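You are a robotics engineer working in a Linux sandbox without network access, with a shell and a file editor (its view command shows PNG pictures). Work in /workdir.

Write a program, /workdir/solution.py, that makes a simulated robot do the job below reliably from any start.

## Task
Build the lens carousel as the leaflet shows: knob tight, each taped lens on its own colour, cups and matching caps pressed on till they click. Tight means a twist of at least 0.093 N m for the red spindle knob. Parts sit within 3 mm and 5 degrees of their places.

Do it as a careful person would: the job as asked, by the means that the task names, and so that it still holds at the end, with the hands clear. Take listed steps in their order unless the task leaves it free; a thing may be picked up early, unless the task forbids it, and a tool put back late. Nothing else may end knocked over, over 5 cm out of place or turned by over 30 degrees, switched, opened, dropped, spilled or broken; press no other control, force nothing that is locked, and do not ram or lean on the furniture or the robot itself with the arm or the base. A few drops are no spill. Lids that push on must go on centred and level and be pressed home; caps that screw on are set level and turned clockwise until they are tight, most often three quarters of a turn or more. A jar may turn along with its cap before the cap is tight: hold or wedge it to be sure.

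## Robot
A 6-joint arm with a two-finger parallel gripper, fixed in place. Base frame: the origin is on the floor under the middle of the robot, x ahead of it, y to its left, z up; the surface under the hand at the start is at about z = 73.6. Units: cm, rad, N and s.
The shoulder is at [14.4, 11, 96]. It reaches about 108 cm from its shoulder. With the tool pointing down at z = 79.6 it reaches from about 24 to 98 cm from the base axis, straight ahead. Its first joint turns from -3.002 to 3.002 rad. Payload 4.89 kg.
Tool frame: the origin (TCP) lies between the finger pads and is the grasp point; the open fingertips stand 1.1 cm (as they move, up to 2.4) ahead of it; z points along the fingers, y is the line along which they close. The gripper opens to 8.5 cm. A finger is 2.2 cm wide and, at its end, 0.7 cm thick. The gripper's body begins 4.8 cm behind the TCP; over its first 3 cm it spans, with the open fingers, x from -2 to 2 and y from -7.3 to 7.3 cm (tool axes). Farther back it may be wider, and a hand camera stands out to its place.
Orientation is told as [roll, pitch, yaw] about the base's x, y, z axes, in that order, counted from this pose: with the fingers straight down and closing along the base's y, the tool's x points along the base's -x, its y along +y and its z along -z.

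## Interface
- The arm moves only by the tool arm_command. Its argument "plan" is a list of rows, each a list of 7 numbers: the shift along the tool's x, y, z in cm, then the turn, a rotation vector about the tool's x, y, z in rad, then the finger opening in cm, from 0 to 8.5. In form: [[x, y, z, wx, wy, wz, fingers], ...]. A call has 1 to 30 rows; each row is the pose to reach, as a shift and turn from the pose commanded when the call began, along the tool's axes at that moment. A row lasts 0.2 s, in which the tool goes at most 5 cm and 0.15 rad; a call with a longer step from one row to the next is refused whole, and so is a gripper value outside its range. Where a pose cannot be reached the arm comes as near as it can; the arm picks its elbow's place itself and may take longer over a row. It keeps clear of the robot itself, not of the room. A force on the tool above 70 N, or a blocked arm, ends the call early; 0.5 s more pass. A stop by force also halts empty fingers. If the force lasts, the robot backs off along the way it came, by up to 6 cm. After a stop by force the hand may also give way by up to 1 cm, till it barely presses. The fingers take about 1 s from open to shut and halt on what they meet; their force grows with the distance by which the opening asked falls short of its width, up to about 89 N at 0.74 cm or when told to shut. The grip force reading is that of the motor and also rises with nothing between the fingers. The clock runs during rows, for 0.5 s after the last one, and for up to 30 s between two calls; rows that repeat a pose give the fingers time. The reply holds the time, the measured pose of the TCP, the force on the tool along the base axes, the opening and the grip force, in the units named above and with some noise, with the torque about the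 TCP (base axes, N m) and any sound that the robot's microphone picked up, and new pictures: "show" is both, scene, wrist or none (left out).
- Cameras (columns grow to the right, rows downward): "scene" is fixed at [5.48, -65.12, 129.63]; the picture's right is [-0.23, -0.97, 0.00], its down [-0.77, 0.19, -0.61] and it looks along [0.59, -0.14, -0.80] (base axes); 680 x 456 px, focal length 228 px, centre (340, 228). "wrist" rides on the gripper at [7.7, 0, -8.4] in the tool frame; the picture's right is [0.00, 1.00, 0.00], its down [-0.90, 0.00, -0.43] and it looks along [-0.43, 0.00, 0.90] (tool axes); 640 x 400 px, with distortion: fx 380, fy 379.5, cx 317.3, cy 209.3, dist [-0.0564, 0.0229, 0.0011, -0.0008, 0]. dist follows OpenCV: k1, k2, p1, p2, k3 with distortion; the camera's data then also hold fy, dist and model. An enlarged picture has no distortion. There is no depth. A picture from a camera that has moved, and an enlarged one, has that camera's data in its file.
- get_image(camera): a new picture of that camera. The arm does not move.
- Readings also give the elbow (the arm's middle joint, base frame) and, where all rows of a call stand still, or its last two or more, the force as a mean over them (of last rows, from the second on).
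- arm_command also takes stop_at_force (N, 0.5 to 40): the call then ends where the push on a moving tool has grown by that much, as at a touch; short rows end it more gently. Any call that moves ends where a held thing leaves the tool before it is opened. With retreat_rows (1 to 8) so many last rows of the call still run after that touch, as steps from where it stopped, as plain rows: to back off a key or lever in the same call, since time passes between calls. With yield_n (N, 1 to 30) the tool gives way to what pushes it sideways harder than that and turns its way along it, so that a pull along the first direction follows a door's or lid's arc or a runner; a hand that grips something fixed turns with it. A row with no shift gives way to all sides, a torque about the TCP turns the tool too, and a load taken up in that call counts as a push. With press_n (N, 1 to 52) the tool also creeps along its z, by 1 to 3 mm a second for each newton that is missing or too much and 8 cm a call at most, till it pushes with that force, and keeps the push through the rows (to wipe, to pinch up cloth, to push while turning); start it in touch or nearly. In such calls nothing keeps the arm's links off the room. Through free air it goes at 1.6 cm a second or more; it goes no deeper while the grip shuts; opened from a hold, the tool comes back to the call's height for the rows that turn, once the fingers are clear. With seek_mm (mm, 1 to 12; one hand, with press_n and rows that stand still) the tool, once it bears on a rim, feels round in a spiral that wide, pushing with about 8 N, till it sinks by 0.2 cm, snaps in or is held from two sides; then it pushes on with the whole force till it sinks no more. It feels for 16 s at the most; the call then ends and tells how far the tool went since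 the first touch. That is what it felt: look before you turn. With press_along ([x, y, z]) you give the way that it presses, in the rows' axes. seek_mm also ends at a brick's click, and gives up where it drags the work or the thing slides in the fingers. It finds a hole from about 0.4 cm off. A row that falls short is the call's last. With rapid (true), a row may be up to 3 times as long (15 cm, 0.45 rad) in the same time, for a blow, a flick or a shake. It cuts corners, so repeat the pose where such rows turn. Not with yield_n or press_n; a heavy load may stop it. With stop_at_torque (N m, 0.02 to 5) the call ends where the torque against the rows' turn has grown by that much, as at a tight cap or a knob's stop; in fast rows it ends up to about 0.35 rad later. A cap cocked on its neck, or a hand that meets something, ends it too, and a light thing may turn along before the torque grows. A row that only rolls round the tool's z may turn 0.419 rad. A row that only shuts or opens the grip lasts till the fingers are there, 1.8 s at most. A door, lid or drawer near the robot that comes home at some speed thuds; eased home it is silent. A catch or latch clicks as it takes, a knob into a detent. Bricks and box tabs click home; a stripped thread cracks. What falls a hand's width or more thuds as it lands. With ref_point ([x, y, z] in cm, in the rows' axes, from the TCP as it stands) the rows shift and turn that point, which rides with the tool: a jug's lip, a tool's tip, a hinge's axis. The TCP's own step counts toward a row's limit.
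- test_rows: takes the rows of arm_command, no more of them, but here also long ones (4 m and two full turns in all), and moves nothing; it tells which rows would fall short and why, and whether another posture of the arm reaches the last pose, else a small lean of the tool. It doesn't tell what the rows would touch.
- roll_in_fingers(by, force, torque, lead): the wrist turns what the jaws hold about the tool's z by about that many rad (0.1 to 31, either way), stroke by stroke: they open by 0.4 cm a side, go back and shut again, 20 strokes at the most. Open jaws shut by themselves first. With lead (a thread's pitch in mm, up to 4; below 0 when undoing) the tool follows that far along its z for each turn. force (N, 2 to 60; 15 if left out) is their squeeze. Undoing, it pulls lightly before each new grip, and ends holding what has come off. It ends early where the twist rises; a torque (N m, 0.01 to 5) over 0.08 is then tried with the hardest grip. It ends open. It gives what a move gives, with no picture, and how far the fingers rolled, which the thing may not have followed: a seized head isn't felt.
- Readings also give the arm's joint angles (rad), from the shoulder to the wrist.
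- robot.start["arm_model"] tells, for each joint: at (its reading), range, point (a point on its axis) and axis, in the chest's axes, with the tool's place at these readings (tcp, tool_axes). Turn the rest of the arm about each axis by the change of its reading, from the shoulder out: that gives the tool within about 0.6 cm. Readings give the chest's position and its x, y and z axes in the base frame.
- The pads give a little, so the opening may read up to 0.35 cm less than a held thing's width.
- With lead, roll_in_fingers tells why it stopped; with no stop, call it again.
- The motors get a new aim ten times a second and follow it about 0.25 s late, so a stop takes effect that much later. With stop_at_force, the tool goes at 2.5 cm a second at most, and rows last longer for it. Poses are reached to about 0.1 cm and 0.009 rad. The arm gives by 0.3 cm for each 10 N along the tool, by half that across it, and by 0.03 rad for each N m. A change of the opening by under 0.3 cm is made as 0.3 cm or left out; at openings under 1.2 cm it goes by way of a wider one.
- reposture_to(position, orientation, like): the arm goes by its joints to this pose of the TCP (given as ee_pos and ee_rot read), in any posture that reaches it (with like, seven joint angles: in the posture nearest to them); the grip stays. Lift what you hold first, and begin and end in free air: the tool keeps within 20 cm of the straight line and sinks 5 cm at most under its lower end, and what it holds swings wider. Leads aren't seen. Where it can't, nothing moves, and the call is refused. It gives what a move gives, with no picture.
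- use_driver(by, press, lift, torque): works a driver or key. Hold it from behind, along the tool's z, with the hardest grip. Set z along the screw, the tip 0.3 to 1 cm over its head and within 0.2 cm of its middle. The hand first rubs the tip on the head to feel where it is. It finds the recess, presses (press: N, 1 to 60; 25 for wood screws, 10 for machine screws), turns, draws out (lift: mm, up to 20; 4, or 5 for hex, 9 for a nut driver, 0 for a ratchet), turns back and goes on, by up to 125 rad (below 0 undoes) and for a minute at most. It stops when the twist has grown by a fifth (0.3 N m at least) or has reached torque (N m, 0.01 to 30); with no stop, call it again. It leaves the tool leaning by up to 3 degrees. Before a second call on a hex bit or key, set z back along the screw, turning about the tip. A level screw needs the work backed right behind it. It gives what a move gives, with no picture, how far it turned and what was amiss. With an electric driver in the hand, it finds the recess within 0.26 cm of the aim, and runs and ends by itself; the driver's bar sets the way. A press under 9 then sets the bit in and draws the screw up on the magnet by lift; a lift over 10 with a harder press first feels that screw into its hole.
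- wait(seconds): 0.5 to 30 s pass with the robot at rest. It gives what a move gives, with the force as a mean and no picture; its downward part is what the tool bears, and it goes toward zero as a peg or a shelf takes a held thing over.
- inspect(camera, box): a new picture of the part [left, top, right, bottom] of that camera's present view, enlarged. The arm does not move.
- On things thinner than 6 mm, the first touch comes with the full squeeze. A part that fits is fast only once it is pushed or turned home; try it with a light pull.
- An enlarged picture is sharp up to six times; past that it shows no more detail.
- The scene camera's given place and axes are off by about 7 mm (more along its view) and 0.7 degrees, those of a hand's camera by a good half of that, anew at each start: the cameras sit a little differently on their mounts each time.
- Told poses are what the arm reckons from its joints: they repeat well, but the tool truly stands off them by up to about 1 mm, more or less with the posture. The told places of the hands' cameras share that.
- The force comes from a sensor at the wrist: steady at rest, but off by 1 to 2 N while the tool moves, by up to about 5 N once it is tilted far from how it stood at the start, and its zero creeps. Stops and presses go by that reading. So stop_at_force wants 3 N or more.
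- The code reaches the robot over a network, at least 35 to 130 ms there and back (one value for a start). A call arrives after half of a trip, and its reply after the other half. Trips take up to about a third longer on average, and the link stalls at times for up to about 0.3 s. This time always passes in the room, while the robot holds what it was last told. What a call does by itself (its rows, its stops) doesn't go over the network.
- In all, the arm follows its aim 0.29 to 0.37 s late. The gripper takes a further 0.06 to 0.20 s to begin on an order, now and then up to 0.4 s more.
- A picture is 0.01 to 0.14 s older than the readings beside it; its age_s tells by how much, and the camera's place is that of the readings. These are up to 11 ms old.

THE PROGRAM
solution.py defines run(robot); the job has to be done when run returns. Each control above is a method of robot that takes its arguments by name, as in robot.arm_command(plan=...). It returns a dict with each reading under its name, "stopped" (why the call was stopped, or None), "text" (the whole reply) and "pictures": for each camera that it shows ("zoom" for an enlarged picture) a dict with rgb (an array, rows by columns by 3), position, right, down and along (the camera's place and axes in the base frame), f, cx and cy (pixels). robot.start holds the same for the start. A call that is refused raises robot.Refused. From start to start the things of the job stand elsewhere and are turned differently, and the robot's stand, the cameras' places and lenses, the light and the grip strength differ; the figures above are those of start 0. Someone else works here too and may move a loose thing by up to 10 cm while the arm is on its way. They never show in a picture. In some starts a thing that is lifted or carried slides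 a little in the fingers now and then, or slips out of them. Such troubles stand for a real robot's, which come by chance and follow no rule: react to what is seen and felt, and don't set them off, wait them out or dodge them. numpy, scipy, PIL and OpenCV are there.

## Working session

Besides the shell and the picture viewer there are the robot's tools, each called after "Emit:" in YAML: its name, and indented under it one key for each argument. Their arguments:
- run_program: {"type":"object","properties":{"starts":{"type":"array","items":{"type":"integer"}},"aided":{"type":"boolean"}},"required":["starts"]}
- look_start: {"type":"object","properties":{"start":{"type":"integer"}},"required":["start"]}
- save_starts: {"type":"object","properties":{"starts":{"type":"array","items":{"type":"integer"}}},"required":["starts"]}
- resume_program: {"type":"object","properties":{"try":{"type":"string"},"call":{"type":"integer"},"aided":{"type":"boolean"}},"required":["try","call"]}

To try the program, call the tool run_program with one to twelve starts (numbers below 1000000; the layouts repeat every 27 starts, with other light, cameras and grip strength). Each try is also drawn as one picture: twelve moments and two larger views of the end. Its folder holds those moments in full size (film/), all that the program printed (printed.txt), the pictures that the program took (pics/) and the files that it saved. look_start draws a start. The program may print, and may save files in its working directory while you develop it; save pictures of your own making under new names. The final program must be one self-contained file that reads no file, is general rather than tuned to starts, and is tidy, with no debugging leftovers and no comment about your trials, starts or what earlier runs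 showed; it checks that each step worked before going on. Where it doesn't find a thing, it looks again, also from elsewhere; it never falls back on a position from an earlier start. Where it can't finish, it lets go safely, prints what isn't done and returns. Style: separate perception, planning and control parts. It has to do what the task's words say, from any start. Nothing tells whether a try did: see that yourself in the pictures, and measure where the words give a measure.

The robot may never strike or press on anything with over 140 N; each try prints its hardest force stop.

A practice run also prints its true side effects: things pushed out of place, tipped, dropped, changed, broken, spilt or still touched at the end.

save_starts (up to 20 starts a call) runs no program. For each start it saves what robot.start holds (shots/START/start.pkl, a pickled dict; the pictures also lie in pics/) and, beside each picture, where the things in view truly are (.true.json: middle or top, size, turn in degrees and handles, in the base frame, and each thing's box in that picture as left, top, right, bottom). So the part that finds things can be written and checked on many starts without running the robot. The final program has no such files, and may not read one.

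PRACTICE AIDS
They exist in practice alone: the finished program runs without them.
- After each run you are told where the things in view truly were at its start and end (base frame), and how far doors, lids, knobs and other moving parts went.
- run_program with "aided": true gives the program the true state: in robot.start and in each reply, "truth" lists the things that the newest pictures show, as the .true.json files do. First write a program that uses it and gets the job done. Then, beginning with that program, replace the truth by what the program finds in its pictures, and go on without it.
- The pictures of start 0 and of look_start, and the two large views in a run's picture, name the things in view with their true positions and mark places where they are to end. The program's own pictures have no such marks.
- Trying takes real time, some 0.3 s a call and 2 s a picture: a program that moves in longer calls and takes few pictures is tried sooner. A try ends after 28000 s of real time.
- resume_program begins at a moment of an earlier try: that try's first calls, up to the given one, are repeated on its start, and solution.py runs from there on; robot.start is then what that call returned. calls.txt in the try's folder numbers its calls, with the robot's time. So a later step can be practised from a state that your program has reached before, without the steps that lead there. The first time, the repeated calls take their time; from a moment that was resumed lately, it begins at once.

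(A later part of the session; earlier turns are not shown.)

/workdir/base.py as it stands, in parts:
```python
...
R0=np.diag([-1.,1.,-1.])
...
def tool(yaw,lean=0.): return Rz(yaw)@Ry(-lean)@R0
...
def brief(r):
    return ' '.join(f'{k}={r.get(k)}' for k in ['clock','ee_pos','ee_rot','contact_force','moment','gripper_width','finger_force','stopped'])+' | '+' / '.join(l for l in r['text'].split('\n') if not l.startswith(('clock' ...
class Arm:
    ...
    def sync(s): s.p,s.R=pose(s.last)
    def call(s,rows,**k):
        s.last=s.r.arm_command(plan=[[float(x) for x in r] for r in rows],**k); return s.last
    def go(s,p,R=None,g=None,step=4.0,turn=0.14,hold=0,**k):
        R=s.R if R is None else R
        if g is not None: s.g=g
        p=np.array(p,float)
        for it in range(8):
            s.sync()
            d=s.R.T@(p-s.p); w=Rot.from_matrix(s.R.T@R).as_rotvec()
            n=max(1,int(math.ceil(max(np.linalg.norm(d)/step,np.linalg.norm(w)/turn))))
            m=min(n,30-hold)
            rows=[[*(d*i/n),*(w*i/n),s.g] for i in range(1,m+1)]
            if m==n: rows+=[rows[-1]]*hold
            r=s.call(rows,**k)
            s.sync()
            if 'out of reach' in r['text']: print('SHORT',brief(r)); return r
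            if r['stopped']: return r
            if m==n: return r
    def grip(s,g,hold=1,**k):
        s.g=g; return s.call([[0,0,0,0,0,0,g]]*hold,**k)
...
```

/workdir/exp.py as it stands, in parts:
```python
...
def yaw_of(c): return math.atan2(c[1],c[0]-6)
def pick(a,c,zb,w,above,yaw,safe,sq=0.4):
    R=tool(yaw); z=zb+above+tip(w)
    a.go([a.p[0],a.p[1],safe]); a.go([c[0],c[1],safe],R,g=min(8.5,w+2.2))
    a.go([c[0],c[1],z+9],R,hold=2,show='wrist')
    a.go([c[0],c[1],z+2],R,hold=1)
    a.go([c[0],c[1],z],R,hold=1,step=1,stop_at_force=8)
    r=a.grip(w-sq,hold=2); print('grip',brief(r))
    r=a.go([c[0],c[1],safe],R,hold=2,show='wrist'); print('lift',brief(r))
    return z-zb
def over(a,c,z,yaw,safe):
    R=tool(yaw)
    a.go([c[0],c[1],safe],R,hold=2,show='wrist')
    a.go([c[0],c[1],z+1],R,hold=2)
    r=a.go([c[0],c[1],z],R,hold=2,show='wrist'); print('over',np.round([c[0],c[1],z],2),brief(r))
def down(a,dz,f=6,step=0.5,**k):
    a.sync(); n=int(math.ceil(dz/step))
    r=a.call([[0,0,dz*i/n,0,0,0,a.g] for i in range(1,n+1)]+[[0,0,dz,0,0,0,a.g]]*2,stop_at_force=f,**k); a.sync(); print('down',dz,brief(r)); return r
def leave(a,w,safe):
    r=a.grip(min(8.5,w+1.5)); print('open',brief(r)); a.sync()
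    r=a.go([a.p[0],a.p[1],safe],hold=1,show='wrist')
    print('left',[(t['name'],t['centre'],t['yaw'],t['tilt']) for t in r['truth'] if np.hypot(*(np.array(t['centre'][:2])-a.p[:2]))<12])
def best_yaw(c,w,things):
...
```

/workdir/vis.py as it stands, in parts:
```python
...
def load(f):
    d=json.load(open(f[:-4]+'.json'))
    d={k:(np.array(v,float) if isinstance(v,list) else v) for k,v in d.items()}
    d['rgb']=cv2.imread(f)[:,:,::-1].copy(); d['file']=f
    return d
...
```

```bash
cd /workdir; ls runs; sed 's/ \/ joints allow.*//' runs/007_start0/printed.txt | cut -c1-420; cat runs/007_start0/calls.txt | tail -22; cat solution.py
```

```text
001_start0
003_start0
004_start0
005_start0
006_start0
007_start0
== knob
grip clock=80.7 ee_pos=[48.76, -42.57, 76.58] ee_rot=[0.002, -0.002, -2.182] contact_force=[0.4, -0.2, 0.0] moment=[0.04, 0.06, 0.0] gripper_width=3.15 finger_force=26.1 stopped=None | mean force: [0.38, -0.2, 0.25]
lift clock=82.7 ee_pos=[48.84, -42.46, 90.56] ee_rot=[0.002, -0.002, -2.182] contact_force=[-0.2, -0.7, -0.6] moment=[0.12, -0.02, -0.01] gripper_width=3.15 finger_force=26.2 stopped=None | mean force: [-0.44, -0.42, -0.06]
over [ 41.57 -53.7   85.32] clock=88.5 ee_pos=[41.58, -53.68, 85.24] ee_rot=[0.009, -0.002, -0.986] contact_force=[-0.4, -0.1, 0.8] moment=[0.02, -0.06, 0.0] gripper_width=3.15 finger_force=25.7 stopped=None | mean force: [-0.11, -0.1, 0.53]
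down 1.5 clock=89.7 ee_pos=[41.58, -53.74, 84.88] ee_rot=[0.005, -0.003, -0.988] contact_force=[-0.3, -0.2, 0.8] moment=[0.01, -0.06, -0.01] gripper_width=3.08 finger_force=32.2 stopped=stopped in row 3: the force on the tool changed by as much as was asked; the commanded pose now lies on the row's line, as far along as the tool got | joints allow a turn about the tool's z of: [3.142, -2.793] / stopped in row 3: the 
bottom at 8.364484736813367
clock=161.1 ee_pos=[41.51, -53.64, 84.56] ee_rot=[0.004, 0.002, 2.51] contact_force=[-0.1, -0.4, -0.2] moment=[0.05, -0.01, -0.01] gripper_width=4.56 finger_force=0.1 stopped=None | mean force: [-0.19, -0.09, -0.11] / fingers rolled: 18.5 / strokes: 7
bottom at 8.044484736813374
[('iron carousel foot', [41.5, -53.7, 77.8], -132.0, 0, [73.6, 82.0]), ('nylon glide ring', [41.6, -53.7, 75.8], -161.0, 0, [75.2, 76.4]), ('pegged wooden platter', [41.5, -53.7, 78.3], 109.0, 0, [76.4, 80.2]), ('brass collar', [41.5, -53.6, 80.6], 167.0, 0, [80.2, 81.0]), ('red spindle knob', [41.5, -53.7, 82.5], 129.0, 0, [81.5, 83.5])]
clock=227.2 ee_pos=[41.52, -53.66, 84.27] ee_rot=[-0.011, 0.001, 2.513] contact_force=[-0.6, 0.3, 0.3] moment=[-0.04, -0.08, -0.01] gripper_width=4.56 finger_force=0.2 stopped=None | mean force: [-0.68, 0.21, 0.16] / fingers rolled: 15.708 / strokes: 6
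bottom at 7.754484736813367
[('iron carousel foot', [41.5, -53.7, 77.8], -132.0, 0, [73.6, 82.0]), ('nylon glide ring', [41.6, -53.7, 75.8], -161.0, 0, [75.2, 76.4]), ('pegged wooden platter', [41.5, -53.7, 78.3], 109.0, 0, [76.4, 80.2]), ('brass collar', [41.5, -53.6, 80.6], 167.0, 0, [80.2, 81.0]), ('red spindle knob', [41.5, -53.7, 82.1], -51.0, 0, [81.1, 83.1])]
clock=263.9 ee_pos=[41.54, -53.67, 84.26] ee_rot=[0.016, 0.002, -0.906] contact_force=[0.3, -0.3, 0.2] moment=[0.05, 0.05, -0.02] gripper_width=4.56 finger_force=0.1 stopped=the twist at the wrist rose to the torque asked for | mean force: [0.29, -0.29, 0.03] / fingers rolled: 3.159 / strokes: 4 / stopped: the twist at the wrist rose to the torque asked for
bottom at 7.7444847368133765
[('iron carousel foot', [41.5, -53.6, 77.8], -136.0, 0, [73.6, 82.0]), ('nylon glide ring', [41.6, -53.6, 75.8], -164.0, 0, [75.2, 76.4]), ('pegged wooden platter', [41.5, -53.6, 78.3], 105.0, 0, [76.4, 80.2]), ('brass collar', [41.5, -53.6, 80.6], 163.0, 0, [80.2, 81.0]), ('red spindle knob', [41.5, -53.6, 82.1], 112.0, 0, [81.1, 83.1])]
open clock=264.9 ee_pos=[41.54, -53.67, 84.25] ee_rot=[0.016, 0.002, -0.906] contact_force=[0.3, -0.3, 0.4] moment=[0.04, 0.04, -0.02] gripper_width=4.56 finger_force=0.0 stopped=None | mean force: [0.37, -0.32, 0.28]
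left [('iron carousel foot', [41.5, -53.6, 77.8], -136.0, 0), ('nylon glide ring', [41.6, -53.6, 75.8], -164.0, 0), ('pegged wooden platter', [41.5, -53.6, 78.3], 105.0, 0), ('brass collar', [41.5, -53.6, 80.6], 163.0, 0), ('red spindle knob', [41.5, -53.6, 82.1], 112.0, 0)]
37 66.9 s arm_command
38 68.2 s arm_command
39 69.6 s arm_command
40 71.3 s arm_command
41 73.9 s arm_command
42 75.4 s arm_command
43 76.8 s arm_command
44 78.5 s arm_command
45 80.7 s arm_command
46 82.7 s arm_command
47 85.6 s arm_command
48 87.2 s arm_command
49 88.5 s arm_command
50 89.7 s arm_command
51 161.1 s roll_in_fingers
52 161.2 s get_image
53 227.2 s roll_in_fingers
54 227.3 s get_image
55 263.9 s roll_in_fingers
56 264.0 s get_image
57 264.9 s arm_command
58 266.3 s arm_command
import sys,os
sys.path.insert(0,'/workdir')
from exp import *
def run(robot):
    a=Arm(robot); z0=73.62; safe=z0+17
    F=np.array([41.57,-53.7]); fy=yaw_of(F)
    c=np.array([48.8,-42.5]); print('== knob')
    h=pick(a,c,z0,3.2,0.5,best_yaw(c,3.2,[(F,10.2)]),safe)
    over(a,F,z0+8.4+0.4+h,fy,safe)
    r=down(a,1.5,f=4); print('bottom at',a.p[2]-h-z0)
    for i in range(3):
        r=robot.roll_in_fingers(by=20,force=15,torque=0.13,lead=1.25); print(brief(r)); a.last=r; a.sync(); print('bottom at',a.p[2]-h-z0)
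        r=robot.get_image(camera='wrist'); print([(t['name'],t['centre'],t['yaw'],t['tilt'],t['foot_top_z']) for t in r['truth'] if np.hypot(*(np.array(t['centre'][:2])-a.p[:2]))<12])
        if a.last['stopped']: break
    leave(a,3.2,safe)
```

```bash
cd /workdir; cat > solution.py <<'E'
import sys,os
sys.path.insert(0,'/workdir')
from exp import *
def run(robot):
    r=robot.wait(seconds=0.5); robot.start.update({k:v for k,v in r.items() if k!='pictures'})
    a=Arm(robot,4.56); z0=73.62
    print(brief(r))
    def tr(r): return [(t['name'][-6:],t['centre'],t['yaw']) for t in r['truth'] if t['name'][-4:] in('foot','knob','tter')]
    F=np.array([41.57,-53.68]); az=yaw_of(F)
    a.go([F[0],F[1],84.1],tool(az+0.8)); a.go([F[0],F[1],84.1],tool(az+2.2),hold=1)
    r=robot.wait(seconds=2); print('free',brief(r))
    r=a.grip(2.0,hold=3); print('grip',brief(r))
    for i in range(45):
        s=0.25 if i<6 else 0.08
        r=a.call([[0,0,s*0.15/6.28,0,0,s,a.g]]*3,show='scene' if i%6==5 else 'none')
        print(i,r['ee_rot'][2],r['moment'],r['contact_force'],r['finger_force'],[l for l in r['text'].split('\n') if 'sound' in l or 'mean' in l or 'hear' in l],tr(r) if i%6==5 else '')
E
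```

```text
(no output)
```

Emit:
resume_program:
  try: "007_start0"
  call: 54
  aided: true

```text
start 0: the program ran to its end; ended at 279 s after 50 calls; force stops 0; side effects: lt knob is still touched; picture: runs/008_start0/film.png
truly, at the start (base frame, cm): iron carousel foot middle [41.5, -53.7, 77.8], turned -132.0 degrees; nylon glide ring middle [68.1, -30.3, 74.2], turned -127.0 degrees; pegged wooden platter middle [70.8, -53.5, 75.5], turned 128.0 degrees; brass collar middle [39.9, -38.6, 74.0], turned 173.0 degrees; blue-taped lens middle [32.2, -85.1, 76.5], turned 33.0 degrees; green-taped lens middle [25.8, -61.5, 76.9], turned -153.0 degrees; yellow-taped lens middle [52.8, -65.4, 75.9], turned -29.0 degrees; white-taped lens middle [21.3, -72.5, 77.2], turned 143.0 degrees; red spindle knob middle [48.8, -42.5, 74.6], turned 33.0 degrees; grey lens cup middle [59.3, -34.4, 74.6], turned 156.0 degrees; blue-dotted cap middle [22.9, -86.9, 74.2], turned 175.0 degrees; grey lens cup middle [32.0, -41.0, 74.6], turned 149.0 degrees; green-dotted cap middle [6.8, -60.8, 74.2], turned 35.0 degrees; grey lens cup middle [22.2, -51.0, 74.6], turned 72.0 degrees; yellow-dotted cap middle [6.9, -75.8, 74.2], turned -125.0 degrees; grey lens cup middle [14.3, -66.4, 74.6], turned -48.0 degrees
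truly, at the end (base frame, cm): pegged wooden platter middle [37.4, -55.0, 78.3], turned 113.0 degrees; brass collar middle [37.4, -55.0, 80.6], turned 171.0 degrees; blue-taped lens middle [32.2, -85.1, 76.5], turned 33.0 degrees; green-taped lens middle [25.8, -61.5, 76.9], turned -153.0 degrees; yellow-taped lens middle [52.8, -65.4, 75.9], turned -29.0 degrees; white-taped lens middle [21.3, -72.5, 77.2], turned 143.0 degrees; red spindle knob middle [37.3, -55.0, 82.1], turned -57.0 degrees; grey lens cup middle [59.3, -34.4, 74.6], turned 156.0 degrees; blue-dotted cap middle [22.9, -86.9, 74.2], turned 175.0 degrees; grey lens cup middle [32.0, -41.0, 74.6], turned 149.0 degrees; green-dotted cap middle [6.8, -60.8, 74.2], turned 35.0 degrees; grey lens cup middle [22.2, -51.0, 74.6], turned 72.0 degrees; yellow-dotted cap middle [6.9, -75.8, 74.2], turned -125.0 degrees; grey lens cup middle [14.3, -66.4, 74.6], turned -48.0 degrees; white-dotted cap middle [27.7, -78.2, 74.2], turned 17.0 degrees; leaflet middle [45.8, -95.7, 86.8], turned -144.0 degrees
 3.9, 1.8] 88.7 [] 
8 2.002 [-0.13, 0.38, -0.03] [9.4, 3.8, 2.0] 88.7 [] 
9 1.995 [-0.35, 0.43, 0.0] [6.3, 2.2, 1.6] 88.4 [] 
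10 1.996 [-0.31, 0.46, -0.04] [8.9, 1.0, 1.1] 88.7 [] 
11 1.99 [-0.29, 0.62, -0.01] [9.0, 2.6, 1.6] 89.1 [] [('latter', [40.6, -54.1, 78.3], 110.0), ('e knob', [40.5, -54.1, 82.1], -52.0)]
12 1.99 [-0.29, 0.61, -0.04] [9.6, 3.8, 2.0] 88.4 [] 
13 1.985 [-0.37, 0.79, 0.0] [10.2, 4.3, 2.4] 88.7 [] 
14 1.983 [-0.26, 0.64, -0.02] [8.8, 3.6, 1.7] 88.4 [] 
15 1.977 [-0.28, 0.72, 0.0] [9.9, 3.9, 2.5] 88.7 [] 
16 1.978 [-0.33, 0.74, 0.0] [7.3, 2.9, 2.8] 88.7 [] 
17 1.972 [-0.35, 0.87, -0.02] [10.9, 1.7, 1.8] 89.0 [] [('latter', [40.0, -54.3, 78.3], 110.0), ('e knob', [40.0, -54.3, 82.1], -52.0)]
18 1.974 [-0.36, 0.81, 0.01] [9.3, 3.0, 2.1] 89.0 [] 
19 1.969 [-0.23, 0.88, 0.01] [9.6, 3.4, 2.6] 88.5 [] 
20 1.969 [-0.27, 0.89, -0.04] [9.1, 2.2, 2.2] 88.3 [] 
21 1.962 [-0.43, 0.84, 0.01] [10.0, 3.9, 1.8] 88.5 [] 
22 1.962 [-0.34, 0.82, 0.03] [8.1, 2.4, 1.4] 88.7 [] 
23 1.956 [-0.25, 0.98, 0.02] [10.1, 3.2, 2.2] 89.2 [] [('latter', [39.5, -54.4, 78.3], 110.0), ('e knob', [39.5, -54.4, 82.1], -53.0)]
24 1.957 [-0.33, 0.92, 0.0] [9.7, 2.2, 2.1] 88.9 [] 
25 1.957 [-0.35, 0.9, -0.01] [10.1, 3.8, 2.1] 88.6 [] 
26 1.949 [-0.47, 0.95, 0.01] [7.7, 2.7, 1.7] 89.2 [] 
27 1.951 [-0.45, 0.91, 0.01] [9.5, 3.9, 2.1] 88.6 [] 
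28 1.945 [-0.51, 1.03, 0.0] [8.9, 4.0, 1.4] 88.8 [] 
29 1.944 [-0.46, 0.99, 0.0] [9.6, 3.9, 2.0] 88.6 [] [('latter', [38.9, -54.6, 78.3], 111.0), ('e knob', [38.8, -54.6, 82.1], -54.0)]
30 1.939 [-0.35, 0.8, 0.0] [10.8, 3.8, 2.1] 88.5 [] 
31 1.934 [-0.32, 0.8, 0.02] [5.0, 2.4, 2.1] 88.4 [] 
32 1.932 [-0.29, 0.77, -0.02] [7.0, 1.4, 1.5] 88.9 [] 
33 1.927 [-0.52, 0.89, 0.01] [10.5, 3.7, 1.8] 88.7 [] 
34 1.927 [-0.5, 0.83, -0.02] [8.3, 2.6, 1.7] 88.6 [] 
35 1.92 [-0.61, 1.07, -0.01] [9.8, 4.3, 1.7] 88.5 [] [('latter', [38.3, -54.7, 78.3], 112.0), ('e knob', [38.3, -54.7, 82.1], -56.0)]
36 1.922 [-0.65, 1.13, -0.01] [10.7, 4.8, 1.6] 89.3 [] 
37 1.92 [-0.42, 1.07, -0.01] [8.0, 2.5, 1.6] 88.5 [] 
38 1.915 [-0.47, 1.04, -0.01] [9.4, 3.8, 1.6] 88.5 [] 
39 1.915 [-0.48, 1.27, -0.04] [9.1, 3.4, 1.3] 88.1 [] 
40 1.91 [-0.49, 1.22, -0.02] [8.2, 3.2, 1.3] 88.6 [] 
41 1.908 [-0.56, 1.32, -0.04] [8.7, 3.8, 1.3] 88.3 [] [('latter', [37.6, -54.9, 78.3], 113.0), ('e knob', [37.6, -54.9, 82.1], -56.0)]
42 1.901 [-0.58, 1.38, 0.0] [9.5, 2.2, 1.1] 88.3 [] 
43 1.901 [-0.62, 1.3, 0.0] [9.5, 2.8, 1.0] 89.0 [] 
44 1.9 [-0.63, 1.31, -0.01] [8.2, 4.3, 1.6] 88.8 []
```

```bash
cd /workdir; sed 's/ \/ joints allow.*//' $(ls -d runs/* | tail -1)/printed.txt | cut -c1-300
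```

```text
clock=228.5 ee_pos=[41.52, -53.68, 84.26] ee_rot=[-0.01, 0.002, 2.513] contact_force=[-0.8, 0.1, 0.2] moment=[0.0, -0.1, -0.01] gripper_width=4.56 finger_force=0.2 stopped=None | mean force: [-0.71, 0.23, 0.2]
SHORT clock=230.2 ee_pos=[41.39, -53.75, 84.25] ee_rot=[-0.011, 0.002, 2.019] contact_force=[0.3, -0.1, -0.5] moment=[0.03, 0.07, -0.01] gripper_width=4.56 finger_force=0.3 stopped=None | out of reach, approached as far as the arm can: row 5 (row 5: joint 6 at its end (1 is at the shoulder); short b
SHORT clock=231.2 ee_pos=[41.27, -53.84, 84.27] ee_rot=[-0.011, 0.0, 2.021] contact_force=[0.6, -0.2, 0.0] moment=[0.04, 0.11, -0.01] gripper_width=4.56 finger_force=0.0 stopped=None | out of reach, approached as far as the arm can: row 1 (row 1: joint 6 at its end (1 is at the shoulder); short by 0
free clock=233.8 ee_pos=[41.27, -53.83, 84.27] ee_rot=[-0.011, 0.002, 2.021] contact_force=[0.3, -0.4, -0.1] moment=[0.06, 0.05, -0.01] gripper_width=4.56 finger_force=0.0 stopped=None | mean force: [0.42, -0.26, -0.08]
grip clock=236.0 ee_pos=[41.52, -53.67, 84.32] ee_rot=[-0.015, 0.002, 2.021] contact_force=[5.9, 4.4, 1.8] moment=[0.0, -0.18, -0.03] gripper_width=3.08 finger_force=88.6 stopped=None | mean force: [4.76, 3.21, 1.27]
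0 2.016 [-0.08, 0.13, -0.02] [8.3, 3.1, 2.1] 88.2 [] 
1 2.014 [0.05, -0.06, -0.01] [9.0, 2.7, 1.3] 89.0 [] 
2 2.016 [0.01, 0.22, -0.03] [8.8, 2.6, 1.5] 88.8 [] 
3 2.014 [0.09, -0.05, -0.01] [9.1, 2.8, 0.5] 88.4 [] 
4 2.009 [0.06, 0.29, 0.0] [9.0, 5.5, 3.7] 88.8 [] 
5 2.009 [0.17, 0.22, -0.03] [8.5, 2.3, 2.5] 88.9 [] [('latter', [41.2, -53.8, 78.3], 109.0), ('e knob', [41.1, -53.8, 82.1], -51.0)]
6 2.002 [-0.1, 0.44, -0.01] [10.0, 3.5, 2.3] 88.6 [] 
7 2.002 [-0.15, 0.34, -0.02] [7.7, 3.9, 1.8] 88.7 [] 
8 2.002 [-0.13, 0.38, -0.03] [9.4, 3.8, 2.0] 88.7 [] 
9 1.995 [-0.35, 0.43, 0.0] [6.3, 2.2, 1.6] 88.4 [] 
10 1.996 [-0.31, 0.46, -0.04] [8.9, 1.0, 1.1] 88.7 [] 
11 1.99 [-0.29, 0.62, -0.01] [9.0, 2.6, 1.6] 89.1 [] [('latter', [40.6, -54.1, 78.3], 110.0), ('e knob', [40.5, -54.1, 82.1], -52.0)]
12 1.99 [-0.29, 0.61, -0.04] [9.6, 3.8, 2.0] 88.4 [] 
13 1.985 [-0.37, 0.79, 0.0] [10.2, 4.3, 2.4] 88.7 [] 
14 1.983 [-0.26, 0.64, -0.02] [8.8, 3.6, 1.7] 88.4 [] 
15 1.977 [-0.28, 0.72, 0.0] [9.9, 3.9, 2.5] 88.7 [] 
16 1.978 [-0.33, 0.74, 0.0] [7.3, 2.9, 2.8] 88.7 [] 
17 1.972 [-0.35, 0.87, -0.02] [10.9, 1.7, 1.8] 89.0 [] [('latter', [40.0, -54.3, 78.3], 110.0), ('e knob', [40.0, -54.3, 82.1], -52.0)]
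18 1.974 [-0.36, 0.81, 0.01] [9.3, 3.0, 2.1] 89.0 [] 
19 1.969 [-0.23, 0.88, 0.01] [9.6, 3.4, 2.6] 88.5 [] 
20 1.969 [-0.27, 0.89, -0.04] [9.1, 2.2, 2.2] 88.3 [] 
21 1.962 [-0.43, 0.84, 0.01] [10.0, 3.9, 1.8] 88.5 [] 
22 1.962 [-0.34, 0.82, 0.03] [8.1, 2.4, 1.4] 88.7 [] 
23 1.956 [-0.25, 0.98, 0.02] [10.1, 3.2, 2.2] 89.2 [] [('latter', [39.5, -54.4, 78.3], 110.0), ('e knob', [39.5, -54.4, 82.1], -53.0)]
24 1.957 [-0.33, 0.92, 0.0] [9.7, 2.2, 2.1] 88.9 [] 
25 1.957 [-0.35, 0.9, -0.01] [10.1, 3.8, 2.1] 88.6 [] 
26 1.949 [-0.47, 0.95, 0.01] [7.7, 2.7, 1.7] 89.2 [] 
27 1.951 [-0.45, 0.91, 0.01] [9.5, 3.9, 2.1] 88.6 [] 
28 1.945 [-0.51, 1.03, 0.0] [8.9, 4.0, 1.4] 88.8 [] 
29 1.944 [-0.46, 0.99, 0.0] [9.6, 3.9, 2.0] 88.6 [] [('latter', [38.9, -54.6, 78.3], 111.0), ('e knob', [38.8, -54.6, 82.1], -54.0)]
30 1.939 [-0.35, 0.8, 0.0] [10.8, 3.8, 2.1] 88.5 [] 
31 1.934 [-0.32, 0.8, 0.02] [5.0, 2.4, 2.1] 88.4 [] 
32 1.932 [-0.29, 0.77, -0.02] [7.0, 1.4, 1.5] 88.9 [] 
33 1.927 [-0.52, 0.89, 0.01] [10.5, 3.7, 1.8] 88.7 [] 
34 1.927 [-0.5, 0.83, -0.02] [8.3, 2.6, 1.7] 88.6 [] 
35 1.92 [-0.61, 1.07, -0.01] [9.8, 4.3, 1.7] 88.5 [] [('latter', [38.3, -54.7, 78.3], 112.0), ('e knob', [38.3, -54.7, 82.1], -56.0)]
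36 1.922 [-0.65, 1.13, -0.01] [10.7, 4.8, 1.6] 89.3 [] 
37 1.92 [-0.42, 1.07, -0.01] [8.0, 2.5, 1.6] 88.5 [] 
38 1.915 [-0.47, 1.04, -0.01] [9.4, 3.8, 1.6] 88.5 [] 
39 1.915 [-0.48, 1.27, -0.04] [9.1, 3.4, 1.3] 88.1 [] 
40 1.91 [-0.49, 1.22, -0.02] [8.2, 3.2, 1.3] 88.6 [] 
41 1.908 [-0.56, 1.32, -0.04] [8.7, 3.8, 1.3] 88.3 [] [('latter', [37.6, -54.9, 78.3], 113.0), ('e knob', [37.6, -54.9, 82.1], -56.0)]
42 1.901 [-0.58, 1.38, 0.0] [9.5, 2.2, 1.1] 88.3 [] 
43 1.901 [-0.62, 1.3, 0.0] [9.5, 2.8, 1.0] 89.0 [] 
44 1.9 [-0.63, 1.31, -0.01] [8.2, 4.3, 1.6] 88.8 [] 
```

```bash
cd /workdir; python3 - <<'E'
s=open('base.py').read()
i=s.index('    def go(s'); j=s.index('    def grip(s')
s=s[:i]+'''    def yl(s):
        q=s.last['joint angles']; M=s.R@R0
        yaw=math.atan2(-M[0,1],M[1,1]); ref=q[0]-q[6]; yaw=ref+(yaw-ref+math.pi)%(2*math.pi)-math.pi
        return yaw, math.asin(M[2,0])
    def go(s,p,yaw=None,lean=None,g=None,step=4.0,turn=0.14,hold=0,**k):
        s.sync(); y0,l0=s.yl(); yaw=y0 if yaw is None else yaw; lean=l0 if lean is None else lean
        if g is not None: s.g=g
        p=np.array(p,float)
        for it in range(8):
            s.sync(); y0,l0=s.yl()
            n=max(1,int(math.ceil(max(np.linalg.norm(p-s.p)/step,(math.hypot(yaw-y0,lean-l0)+0.015)/turn))))
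            m=min(n,30-hold,int(2.9*n/(abs(yaw-y0)+abs(lean-l0)+1e-9)))
            rows=[[*(s.R.T@(p-s.p)*i/n),*Rot.from_matrix(s.R.T@tool(y0+(yaw-y0)*i/n,l0+(lean-l0)*i/n)).as_rotvec(),s.g] for i in range(1,m+1)]
            if m==n: rows+=[rows[-1]]*hold
            r=s.call(rows,**(k if m==n else {a:b for a,b in k.items() if a!='show'}))
            s.sync()
            if 'out of reach' in r['text']: raise RuntimeError('SHORT '+brief(r))
            if r['stopped']: return r
            if m==n: return r
'''+s[j:]
open('base.py','w').write(s)
s=open('exp.py').read()
s=s.replace('R=tool(yaw); z','R=yaw; z').replace('    R=tool(yaw)\n','    R=yaw\n').replace(',R,',',R,0,')
open('exp.py','w').write(s)
E
cat > solution.py <<'E'
import sys,os
sys.path.insert(0,'/workdir')
from exp import *
def run(robot):
    r=robot.wait(seconds=0.5); robot.start.update({k:v for k,v in r.items() if k!='pictures'})
    a=Arm(robot,4.56); z0=73.62
    print(brief(r),a.yl())
    def tr(r): return [(t['name'][-6:],t['centre'],t['yaw']) for t in r['truth'] if t['name'][-4:] in('foot','knob','tter')]
    F=np.array([41.55,-53.68]); az=yaw_of(F)
    for i in range(4):
        r=a.go([F[0],F[1],84.1],az+2.5,0,hold=1); print(r['ee_pos'],r['ee_rot'])
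    r=robot.wait(seconds=2); print('free',brief(r))
    r=a.grip(2.0,hold=3); print('grip',brief(r))
    for i in range(48):
        s=0.25 if i<6 else 0.08
        r=a.call([[0,0,s*0.15/6.28,0,0,s,a.g]]*3,show='scene' if i%6==5 else 'none')
        print(i,r['ee_rot'][2],r['moment'],r['contact_force'],r['finger_force'],[l for l in r['text'].split('\n') if 'sound' in l or 'mean' in l or 'hear' in l],tr(r) if i%6==5 else '')
        if 'out of reach' in r['text']: break
E
```

```text
(no output)
```

Emit:
resume_program:
  try: "007_start0"
  call: 54
  aided: true

```text
start 0: the program ran to its end; ended at 311 s after 56 calls; force stops 0; side effects: lt knob is still touched; picture: runs/009_start0/film.png
truly, at the start (base frame, cm): iron carousel foot middle [41.5, -53.7, 77.8], turned -132.0 degrees; nylon glide ring middle [68.1, -30.3, 74.2], turned -127.0 degrees; pegged wooden platter middle [70.8, -53.5, 75.5], turned 128.0 degrees; brass collar middle [39.9, -38.6, 74.0], turned 173.0 degrees; blue-taped lens middle [32.2, -85.1, 76.5], turned 33.0 degrees; green-taped lens middle [25.8, -61.5, 76.9], turned -153.0 degrees; yellow-taped lens middle [52.8, -65.4, 75.9], turned -29.0 degrees; white-taped lens middle [21.3, -72.5, 77.2], turned 143.0 degrees; red spindle knob middle [48.8, -42.5, 74.6], turned 33.0 degrees; grey lens cup middle [59.3, -34.4, 74.6], turned 156.0 degrees; blue-dotted cap middle [22.9, -86.9, 74.2], turned 175.0 degrees; grey lens cup middle [32.0, -41.0, 74.6], turned 149.0 degrees; green-dotted cap middle [6.8, -60.8, 74.2], turned 35.0 degrees; grey lens cup middle [22.2, -51.0, 74.6], turned 72.0 degrees; yellow-dotted cap middle [6.9, -75.8, 74.2], turned -125.0 degrees; grey lens cup middle [14.3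, -66.4, 74.6], turned -48.0 degrees
truly, at the end (base frame, cm): pegged wooden platter middle [41.5, -53.7, 78.3], turned 40.0 degrees; brass collar middle [41.5, -53.7, 80.6], turned 98.0 degrees; blue-taped lens middle [32.2, -85.1, 76.5], turned 33.0 degrees; green-taped lens middle [25.8, -61.5, 76.9], turned -153.0 degrees; yellow-taped lens middle [52.8, -65.4, 75.9], turned -29.0 degrees; white-taped lens middle [21.3, -72.5, 77.2], turned 143.0 degrees; red spindle knob middle [41.5, -53.7, 82.1], turned 36.0 degrees; grey lens cup middle [59.3, -34.4, 74.6], turned 156.0 degrees; blue-dotted cap middle [22.9, -86.9, 74.2], turned 175.0 degrees; grey lens cup middle [32.0, -41.0, 74.6], turned 149.0 degrees; green-dotted cap middle [6.8, -60.8, 74.2], turned 35.0 degrees; grey lens cup middle [22.2, -51.0, 74.6], turned 72.0 degrees; yellow-dotted cap middle [6.9, -75.8, 74.2], turned -125.0 degrees; grey lens cup middle [14.3, -66.4, 74.6], turned -48.0 degrees; white-dotted cap middle [27.7, -78.2, 74.2], turned 17.0 degrees; leaflet middle [45.8, -95.7, 86.8], turned -144.0 degrees
, -53.7, 78.3], 109.0), ('e knob', [41.5, -53.7, 82.1], 142.0)]
24 -1.503 [0.1, 0.12, -0.01] [1.3, 2.2, 2.4] 89.1 ['mean force: [0.25, 2.29, 2.92]'] 
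25 -1.58 [0.05, 0.11, -0.01] [-1.1, 2.7, 3.8] 88.2 ['mean force: [0.28, 2.32, 2.89]'] 
26 -1.663 [0.15, 0.06, -0.01] [0.7, 2.3, 2.9] 88.4 ['mean force: [0.17, 2.29, 2.64]'] 
27 -1.738 [0.07, 0.38, 0.08] [0.3, 2.0, 2.6] 88.3 ['mean force: [0.53, 2.42, 3.02]'] 
28 -1.819 [0.15, 0.35, 0.07] [1.9, 1.6, 1.4] 88.0 ['mean force: [0.75, 1.9, 2.95]'] 
29 -1.897 [0.21, 0.47, 0.11] [2.0, 1.5, -0.4] 88.6 ['mean force: [0.93, 2.22, 0.09]'] [('latter', [41.5, -53.7, 78.3], 109.0), ('e knob', [41.5, -53.7, 82.1], 115.0)]
30 -1.979 [0.37, 0.38, 0.15] [1.1, 2.4, 0.3] 89.8 ['mean force: [1.04, 2.45, 0.53]'] 
31 -2.042 [0.35, 0.14, 0.57] [0.5, 1.5, 0.0] 88.1 ['mean force: [0.34, 1.08, 0.63]'] 
32 -2.126 [0.2, 0.18, 0.55] [-1.2, -1.4, 0.0] 88.8 ['mean force: [-0.49, -1.1, 0.1]'] 
33 -2.199 [0.28, 0.16, 0.62] [0.0, -1.0, 0.2] 88.2 ['mean force: [-0.75, -1.01, 0.67]'] 
34 -2.281 [0.35, 0.08, 0.57] [-0.9, -1.4, 0.0] 88.3 ['mean force: [-1.06, -1.13, 0.36]'] 
35 -2.361 [0.38, 0.18, 0.63] [-1.8, -1.1, 0.5] 88.5 ['mean force: [-1.45, -1.28, 0.81]'] [('latter', [41.5, -53.8, 78.3], 91.0), ('e knob', [41.5, -53.7, 82.1], 90.0)]
36 -2.442 [0.19, 0.04, 0.57] [-0.7, 0.1, -0.4] 88.7 ['mean force: [-0.39, -0.47, -0.12]'] 
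37 -2.525 [0.41, 0.1, 0.61] [-1.8, -0.8, 0.3] 88.4 ['mean force: [-1.53, -0.82, 0.34]'] 
38 -2.6 [0.41, -0.03, 0.63] [-3.1, -0.4, -0.1] 88.8 ['mean force: [-2.91, -0.5, 0.16]'] 
39 -2.681 [0.37, -0.12, 0.62] [-1.7, -0.3, -0.5] 88.6 ['mean force: [-1.56, -0.27, -0.02]'] 
40 -2.76 [0.38, -0.03, 0.65] [-1.1, -0.9, -0.5] 89.1 ['mean force: [-1.26, -0.78, 0.06]'] 
41 -2.842 [0.36, 0.06, 0.62] [-3.6, -0.2, -0.3] 88.6 ['mean force: [-2.95, -0.09, -0.05]'] [('latter', [41.4, -53.7, 78.3], 66.0), ('e knob', [41.4, -53.7, 82.1], 63.0)]
42 -2.916 [0.31, -0.06, 0.62] [-2.0, 0.2, -0.2] 88.8 ['mean force: [-2.03, 0.17, 0.1]'] 
43 -2.997 [0.3, -0.15, 0.62] [-1.8, 0.3, -0.7] 88.4 ['mean force: [-1.7, 0.11, -0.09]'] 
44 -3.086 [0.39, -0.1, 0.62] [-3.3, 0.8, 0.1] 88.7 ['mean force: [-2.9, 0.15, 0.05]'] 
45 3.124 [0.23, -0.12, 0.63] [-0.5, 1.8, -0.3] 88.4 ['mean force: [-0.78, 1.71, 0.18]'] 
46 3.042 [0.25, -0.03, 0.61] [-2.9, 1.4, -0.3] 88.7 ['mean force: [-2.66, 1.08, 0.0]'] 
47 2.958 [0.33, -0.16, 0.61] [0.3, -0.8, 0.1] 88.7 ['mean force: [-0.41, -0.38, 0.08]'] [('latter', [41.5, -53.7, 78.3], 40.0), ('e knob', [41.5, -53.7, 82.1], 36.0)]
```

```bash
cd /workdir; sed 's/ \/ joints allow.*//' $(ls -d runs/* | tail -1)/printed.txt | cut -c1-300 | head -22
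```

```text
clock=228.5 ee_pos=[41.52, -53.66, 84.24] ee_rot=[-0.01, 0.002, 2.513] contact_force=[-0.8, 0.1, 0.2] moment=[0.0, -0.1, -0.01] gripper_width=4.56 finger_force=0.1 stopped=None | mean force: [-0.71, 0.23, 0.2] (-3.7701653065262297, -0.0020000000000000005)
[41.54, -53.67, 84.11] [0.003, 0.0, 1.515]
[41.54, -53.67, 84.11] [0.003, 0.0, 1.513]
[41.54, -53.67, 84.11] [0.003, 0.0, 1.513]
[41.53, -53.67, 84.11] [-0.005, 0.002, 1.513]
free clock=243.9 ee_pos=[41.53, -53.67, 84.11] ee_rot=[-0.005, 0.002, 1.513] contact_force=[-0.4, -0.2, 0.0] moment=[0.04, -0.05, -0.01] gripper_width=4.56 finger_force=0.1 stopped=None | mean force: [-0.42, -0.14, -0.08]
grip clock=246.0 ee_pos=[41.54, -53.7, 84.13] ee_rot=[-0.004, 0.002, 1.513] contact_force=[-1.1, 0.1, 1.9] moment=[0.05, -0.01, -0.02] gripper_width=3.12 finger_force=88.9 stopped=None | mean force: [-1.24, -0.08, 1.3]
0 1.265 [0.13, 0.04, 0.0] [-0.4, -0.6, 2.1] 88.8 ['mean force: [-0.64, -0.43, 2.37]'] 
1 1.012 [0.06, -0.1, 0.0] [-4.1, 0.8, 2.5] 88.3 ['mean force: [-3.27, 0.68, 2.58]'] 
2 0.766 [-0.01, -0.09, -0.01] [-4.4, 0.7, 2.7] 88.7 ['mean force: [-4.24, 1.19, 2.81]'] 
3 0.515 [-0.06, -0.1, 0.0] [-3.6, 1.7, 3.3] 88.9 ['mean force: [-3.73, 1.19, 3.55]'] 
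4 0.264 [-0.02, -0.02, -0.01] [-3.6, 1.0, 3.1] 88.6 ['mean force: [-3.42, 1.3, 3.22]'] 
5 0.019 [-0.07, -0.01, 0.01] [-3.4, 1.9, 2.2] 88.7 ['mean force: [-3.52, 1.53, 2.63]'] [('latter', [41.5, -53.7, 78.3], 109.0), ('e knob', [41.5, -53.7, 82.1], -136.0)]
6 -0.066 [-0.01, -0.01, -0.01] [-2.9, 3.4, 2.1] 88.4 ['mean force: [-3.26, 4.33, 2.99]'] 
7 -0.143 [-0.24, 0.09, -0.01] [-3.0, 4.8, 4.3] 88.7 ['mean force: [-2.91, 4.3, 3.47]'] 
8 -0.223 [0.14, 0.11, -0.01] [-1.8, 2.3, 2.4] 89.1 ['mean force: [-2.46, 3.55, 3.63]'] 
9 -0.302 [0.0, 0.14, -0.02] [-3.3, 2.4, 2.0] 89.0 ['mean force: [-2.69, 4.04, 3.3]'] 
10 -0.382 [-0.12, -0.08, -0.01] [-4.2, 6.2, 5.1] 88.4 ['mean force: [-3.11, 4.11, 3.48]'] 
11 -0.459 [-0.36, 0.29, -0.02] [-3.5, 4.9, 3.1] 88.5 ['mean force: [-3.29, 4.78, 3.24]'] [('latter', [41.5, -53.7, 78.3], 109.0), ('e knob', [41.5, -53.7, 82.1], -163.0)]
12 -0.547 [-0.33, 0.05, 0.0] [-3.5, 5.2, 2.7] 88.5 ['mean force: [-3.46, 5.2, 2.82]'] 
13 -0.621 [-0.24, 0.24, 0.01] [-3.4, 5.3, 3.1] 88.5 ['mean force: [-3.05, 4.68, 2.75]'] 
14 -0.702 [-0.16, 0.32, 0.0] [-2.5, 5.3, 4.3] 88.5 ['mean force: [-2.88, 4.23, 3.34]'] 
```

```bash
cd /workdir; cat >> exp.py <<'E'
def press(a,h,z0,n=14,step=0.1):
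    for i in range(n):
        r=a.call([[0,0,step,0,0,0,a.g]]*3); a.sync()
        print('   %.2f'%(a.p[2]-h-z0),r['gripper_width'],[l for l in r['text'].split('\n') if not l.startswith(('clock','ee_','contact_force','moment','gripper_w','finger_f','joint','elbow','chest'))], [k for k in r if 'sound' in k or 'hear' in k])
        if r['contact_force'][2]>45 or r['stopped']: break
E
cat > solution.py <<'E'
import sys,os
sys.path.insert(0,'/workdir')
from exp import *
def run(robot):
    a=Arm(robot,4.56); z0=73.62; safe=z0+21
    F=np.array([41.55,-53.62]); az=yaw_of(F)
    a.go([F[0],F[1],safe])
    S=json.load(open('/workdir/shots/0/pics/000_scene.true.json'))['things']+[dict(name='white-dotted cap',centre=[27.7,-78.2,74.2],size=[4.5,4.5,1.2])]
    def things(skip): return [(F,10.2)]+[(t['centre'],t['size'][0]/2) for t in S if t not in skip and t['name'].split()[-1] in('cup','lens','cap')]
    ang=dict(green=60.4,yellow=150.4,white=240.4,blue=330.4); done=[]
    def station(col):
        t=math.radians(ang[col]); y=az+(t-az+math.pi/2)%math.pi-math.pi/2
        return F+6.6*np.array([math.cos(t),math.sin(t)]),y
    cups=[t for t in S if 'cup' in t['name']]
    for t,col in zip(cups,ang):
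        c=np.array(t['centre'][:2]); print('== cup',col)
        h=pick(a,c,z0,5.5,0.5,best_yaw(c,5.5,things(done)),safe,sq=0.9); done.append(t)
        q,y=station(col); over(a,q,z0+5.5+h,y,safe)
        down(a,2.0,f=4); print('bottom at',a.p[2]-h-z0); press(a,h,z0,25); leave(a,5.5,safe)
    for col in ang:
        t=[t for t in S if t['name']==col+'-taped lens'][0]; c=np.array(t['centre'][:2]); print('== lens',col); w,_,H=t['size']
        h=pick(a,c,z0,w,H-0.8-2.2 if H>5 else 1.7,best_yaw(c,w,things(done)),safe+4,sq=0.9); done.append(t)
        q,y=station(col); over(a,q,z0+6.6+h,y,safe+4)
        down(a,2.0,f=4); print('bottom at',a.p[2]-h-z0); press(a,h,z0,8); leave(a,w,safe)
    for col in ang:
        H=[t for t in S if t['name']==col+'-taped lens'][0]['size'][2]
        t=[t for t in S if t['name']==col+'-dotted cap'][0]; c=np.array(t['centre'][:2]); print('== cap',col); w=t['size'][0]
        h=pick(a,c,z0,w,0.2,best_yaw(c,w,things(done)),safe,sq=0.9); done.append(t)
        q,y=station(col); over(a,q,z0+5.5+H+h,y,safe)
        down(a,1.6,f=4); print('bottom at',a.p[2]-h-z0,'top',5+H); press(a,h,z0,25); leave(a,w,safe)
import json
E
```

```text
(no output)
```

Emit:
resume_program:
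  try: "007_start0"
  call: 58
  aided: true

```text
start 0: the program crashed; ended at 596 s after 210 calls; force stops 0; side effects: none; picture: runs/010_start0/film.png
truly, at the start (base frame, cm): iron carousel foot middle [41.5, -53.7, 77.8], turned -132.0 degrees; nylon glide ring middle [68.1, -30.3, 74.2], turned -127.0 degrees; pegged wooden platter middle [70.8, -53.5, 75.5], turned 128.0 degrees; brass collar middle [39.9, -38.6, 74.0], turned 173.0 degrees; blue-taped lens middle [32.2, -85.1, 76.5], turned 33.0 degrees; green-taped lens middle [25.8, -61.5, 76.9], turned -153.0 degrees; yellow-taped lens middle [52.8, -65.4, 75.9], turned -29.0 degrees; white-taped lens middle [21.3, -72.5, 77.2], turned 143.0 degrees; red spindle knob middle [48.8, -42.5, 74.6], turned 33.0 degrees; grey lens cup middle [59.3, -34.4, 74.6], turned 156.0 degrees; blue-dotted cap middle [22.9, -86.9, 74.2], turned 175.0 degrees; grey lens cup middle [32.0, -41.0, 74.6], turned 149.0 degrees; green-dotted cap middle [6.8, -60.8, 74.2], turned 35.0 degrees; grey lens cup middle [22.2, -51.0, 74.6], turned 72.0 degrees; yellow-dotted cap middle [6.9, -75.8, 74.2], turned -125.0 degrees; grey lens cup middle [14.3, -66.4, 74.6], turned -48.0 degrees
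truly, at the end (base frame, cm): pegged wooden platter middle [41.6, -53.6, 78.3], turned 106.0 degrees; blue-taped lens middle [32.2, -85.1, 76.5], turned 33.0 degrees; white-taped lens middle [38.3, -59.4, 82.2], turned 102.0 degrees; blue-dotted cap middle [22.9, -86.9, 74.2], turned 175.0 degrees; green-dotted cap middle [6.8, -60.8, 74.2], turned 35.0 degrees; grey lens cup middle [38.4, -59.4, 78.6], turned 23.0 degrees; yellow-dotted cap middle [6.9, -75.8, 74.2], turned -125.0 degrees; white-dotted cap middle [27.7, -78.2, 74.2], turned 17.0 degrees; leaflet middle [45.8, -95.7, 86.8], turned -144.0 degrees; orange film carton middle [6.0, -101.9, 75.0], turned -137.0 degrees
truly, parts that move: lab box inner wall turns from 90 (shut) to 0 (open) degrees: 0 at the start, 0 to 0 on the way, 0 at the end; lab box wall top turns from 90 (shut) to 0 (open) degrees: -0 at the start, -0 to -0 on the way, -0 at the end
 got | joints allow a turn about the tool's z of: [2.094, -3.84] / stopped in row 5: the force on the tool changed by as much as was asked; the commanded pose now lies on the row's line, as far along as the tool got
bottom at 5.0979519438411245
   5.09 5.07 ['mean force: [0.69, 0.28, 2.11]'] []
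   5.08 5.07 ['mean force: [0.48, 0.49, 4.11]'] []
   5.07 5.07 ['mean force: [0.27, 0.68, 6.1]'] []
   5.07 5.07 ['mean force: [0.32, 0.62, 6.53]'] []
   5.06 5.07 ['mean force: [0.03, 1.04, 8.73]'] []
   5.06 5.07 ['mean force: [-0.31, -0.27, 10.63]'] []
   5.06 5.07 ['mean force: [-1.11, 1.55, 12.56]'] []
   5.05 5.07 ['mean force: [-1.51, 0.47, 14.65]'] []
open clock=590.6 ee_pos=[38.27, -59.4, 85.14] ee_rot=[0.0, 0.002, -2.084] contact_force=[-0.4, 0.6, -0.3] moment=[-0.09, -0.06, -0.01] gripper_width=6.63 finger_force=0.1 stopped=None | mean force: [-0.37, 0.48, 0.24] / joints allow a turn about the tool's z of: [2.094, -3.84]
left [('pegged wooden platter', [41.6, -53.6, 78.3], 106.0, 0), ('yellow-taped lens', [35.7, -50.4, 80.9], -4.0, 0), ('white-taped lens', [38.3, -59.4, 82.2], 102.0, 0), ('red spindle knob', [41.5, -53.6, 82.1], 112.0, 0), ('grey lens cup', [35.8, -50.5, 78.6], 175.0, 0), ('grey lens cup', [38.4, -59.4, 78.6], 23.0, 0), ('grey lens cup', [47.3, -56.8, 78.8], -1.0, 0)]
== lens blue
Traceback (most recent call last):
  File "solution.py", line 22, in run
    h=pick(a,c,z0,w,H-0.8-2.2 if H>5 else 1.7,best_yaw(c,w,things(done)),safe+4,sq=0.9); done.append(t)
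  File "/workdir/exp.py", line 6, in pick
    a.go([a.p[0],a.p[1],safe]); a.go([c[0],c[1],safe],R,0,g=min(8.5,w+2.2))
                                ~~~~^^^^^^^^^^^^^^^^^^^^^^^^^^^^^^^^^^^^^^^
  File "/workdir/base.py", line 36, in go
    if 'out of reach' in r['text']: raise RuntimeError('SHORT '+brief(r))
                                    ^^^^^^^^^^^^^^^^^^^^^^^^^^^^^^^^^^^^^
RuntimeError: SHORT clock=596.3 ee_pos=[32.34, -84.31, 98.48] ee_rot=[-0.005, 0.0, -0.613] contact_force=[-0.1, 0.1, -1.5] moment=[-0.02, -0.01, -0.01] gripper_width=7.71 finger_force=0.1 stopped=None | out of reach, approached as far as the arm can: row 11 (row 11: joint 3 at its end (1 is at the shoulder); short by 0.9 cm and 0.035 rad) / joints allow a turn about the tool's z of: [3.84, -2.094]
```

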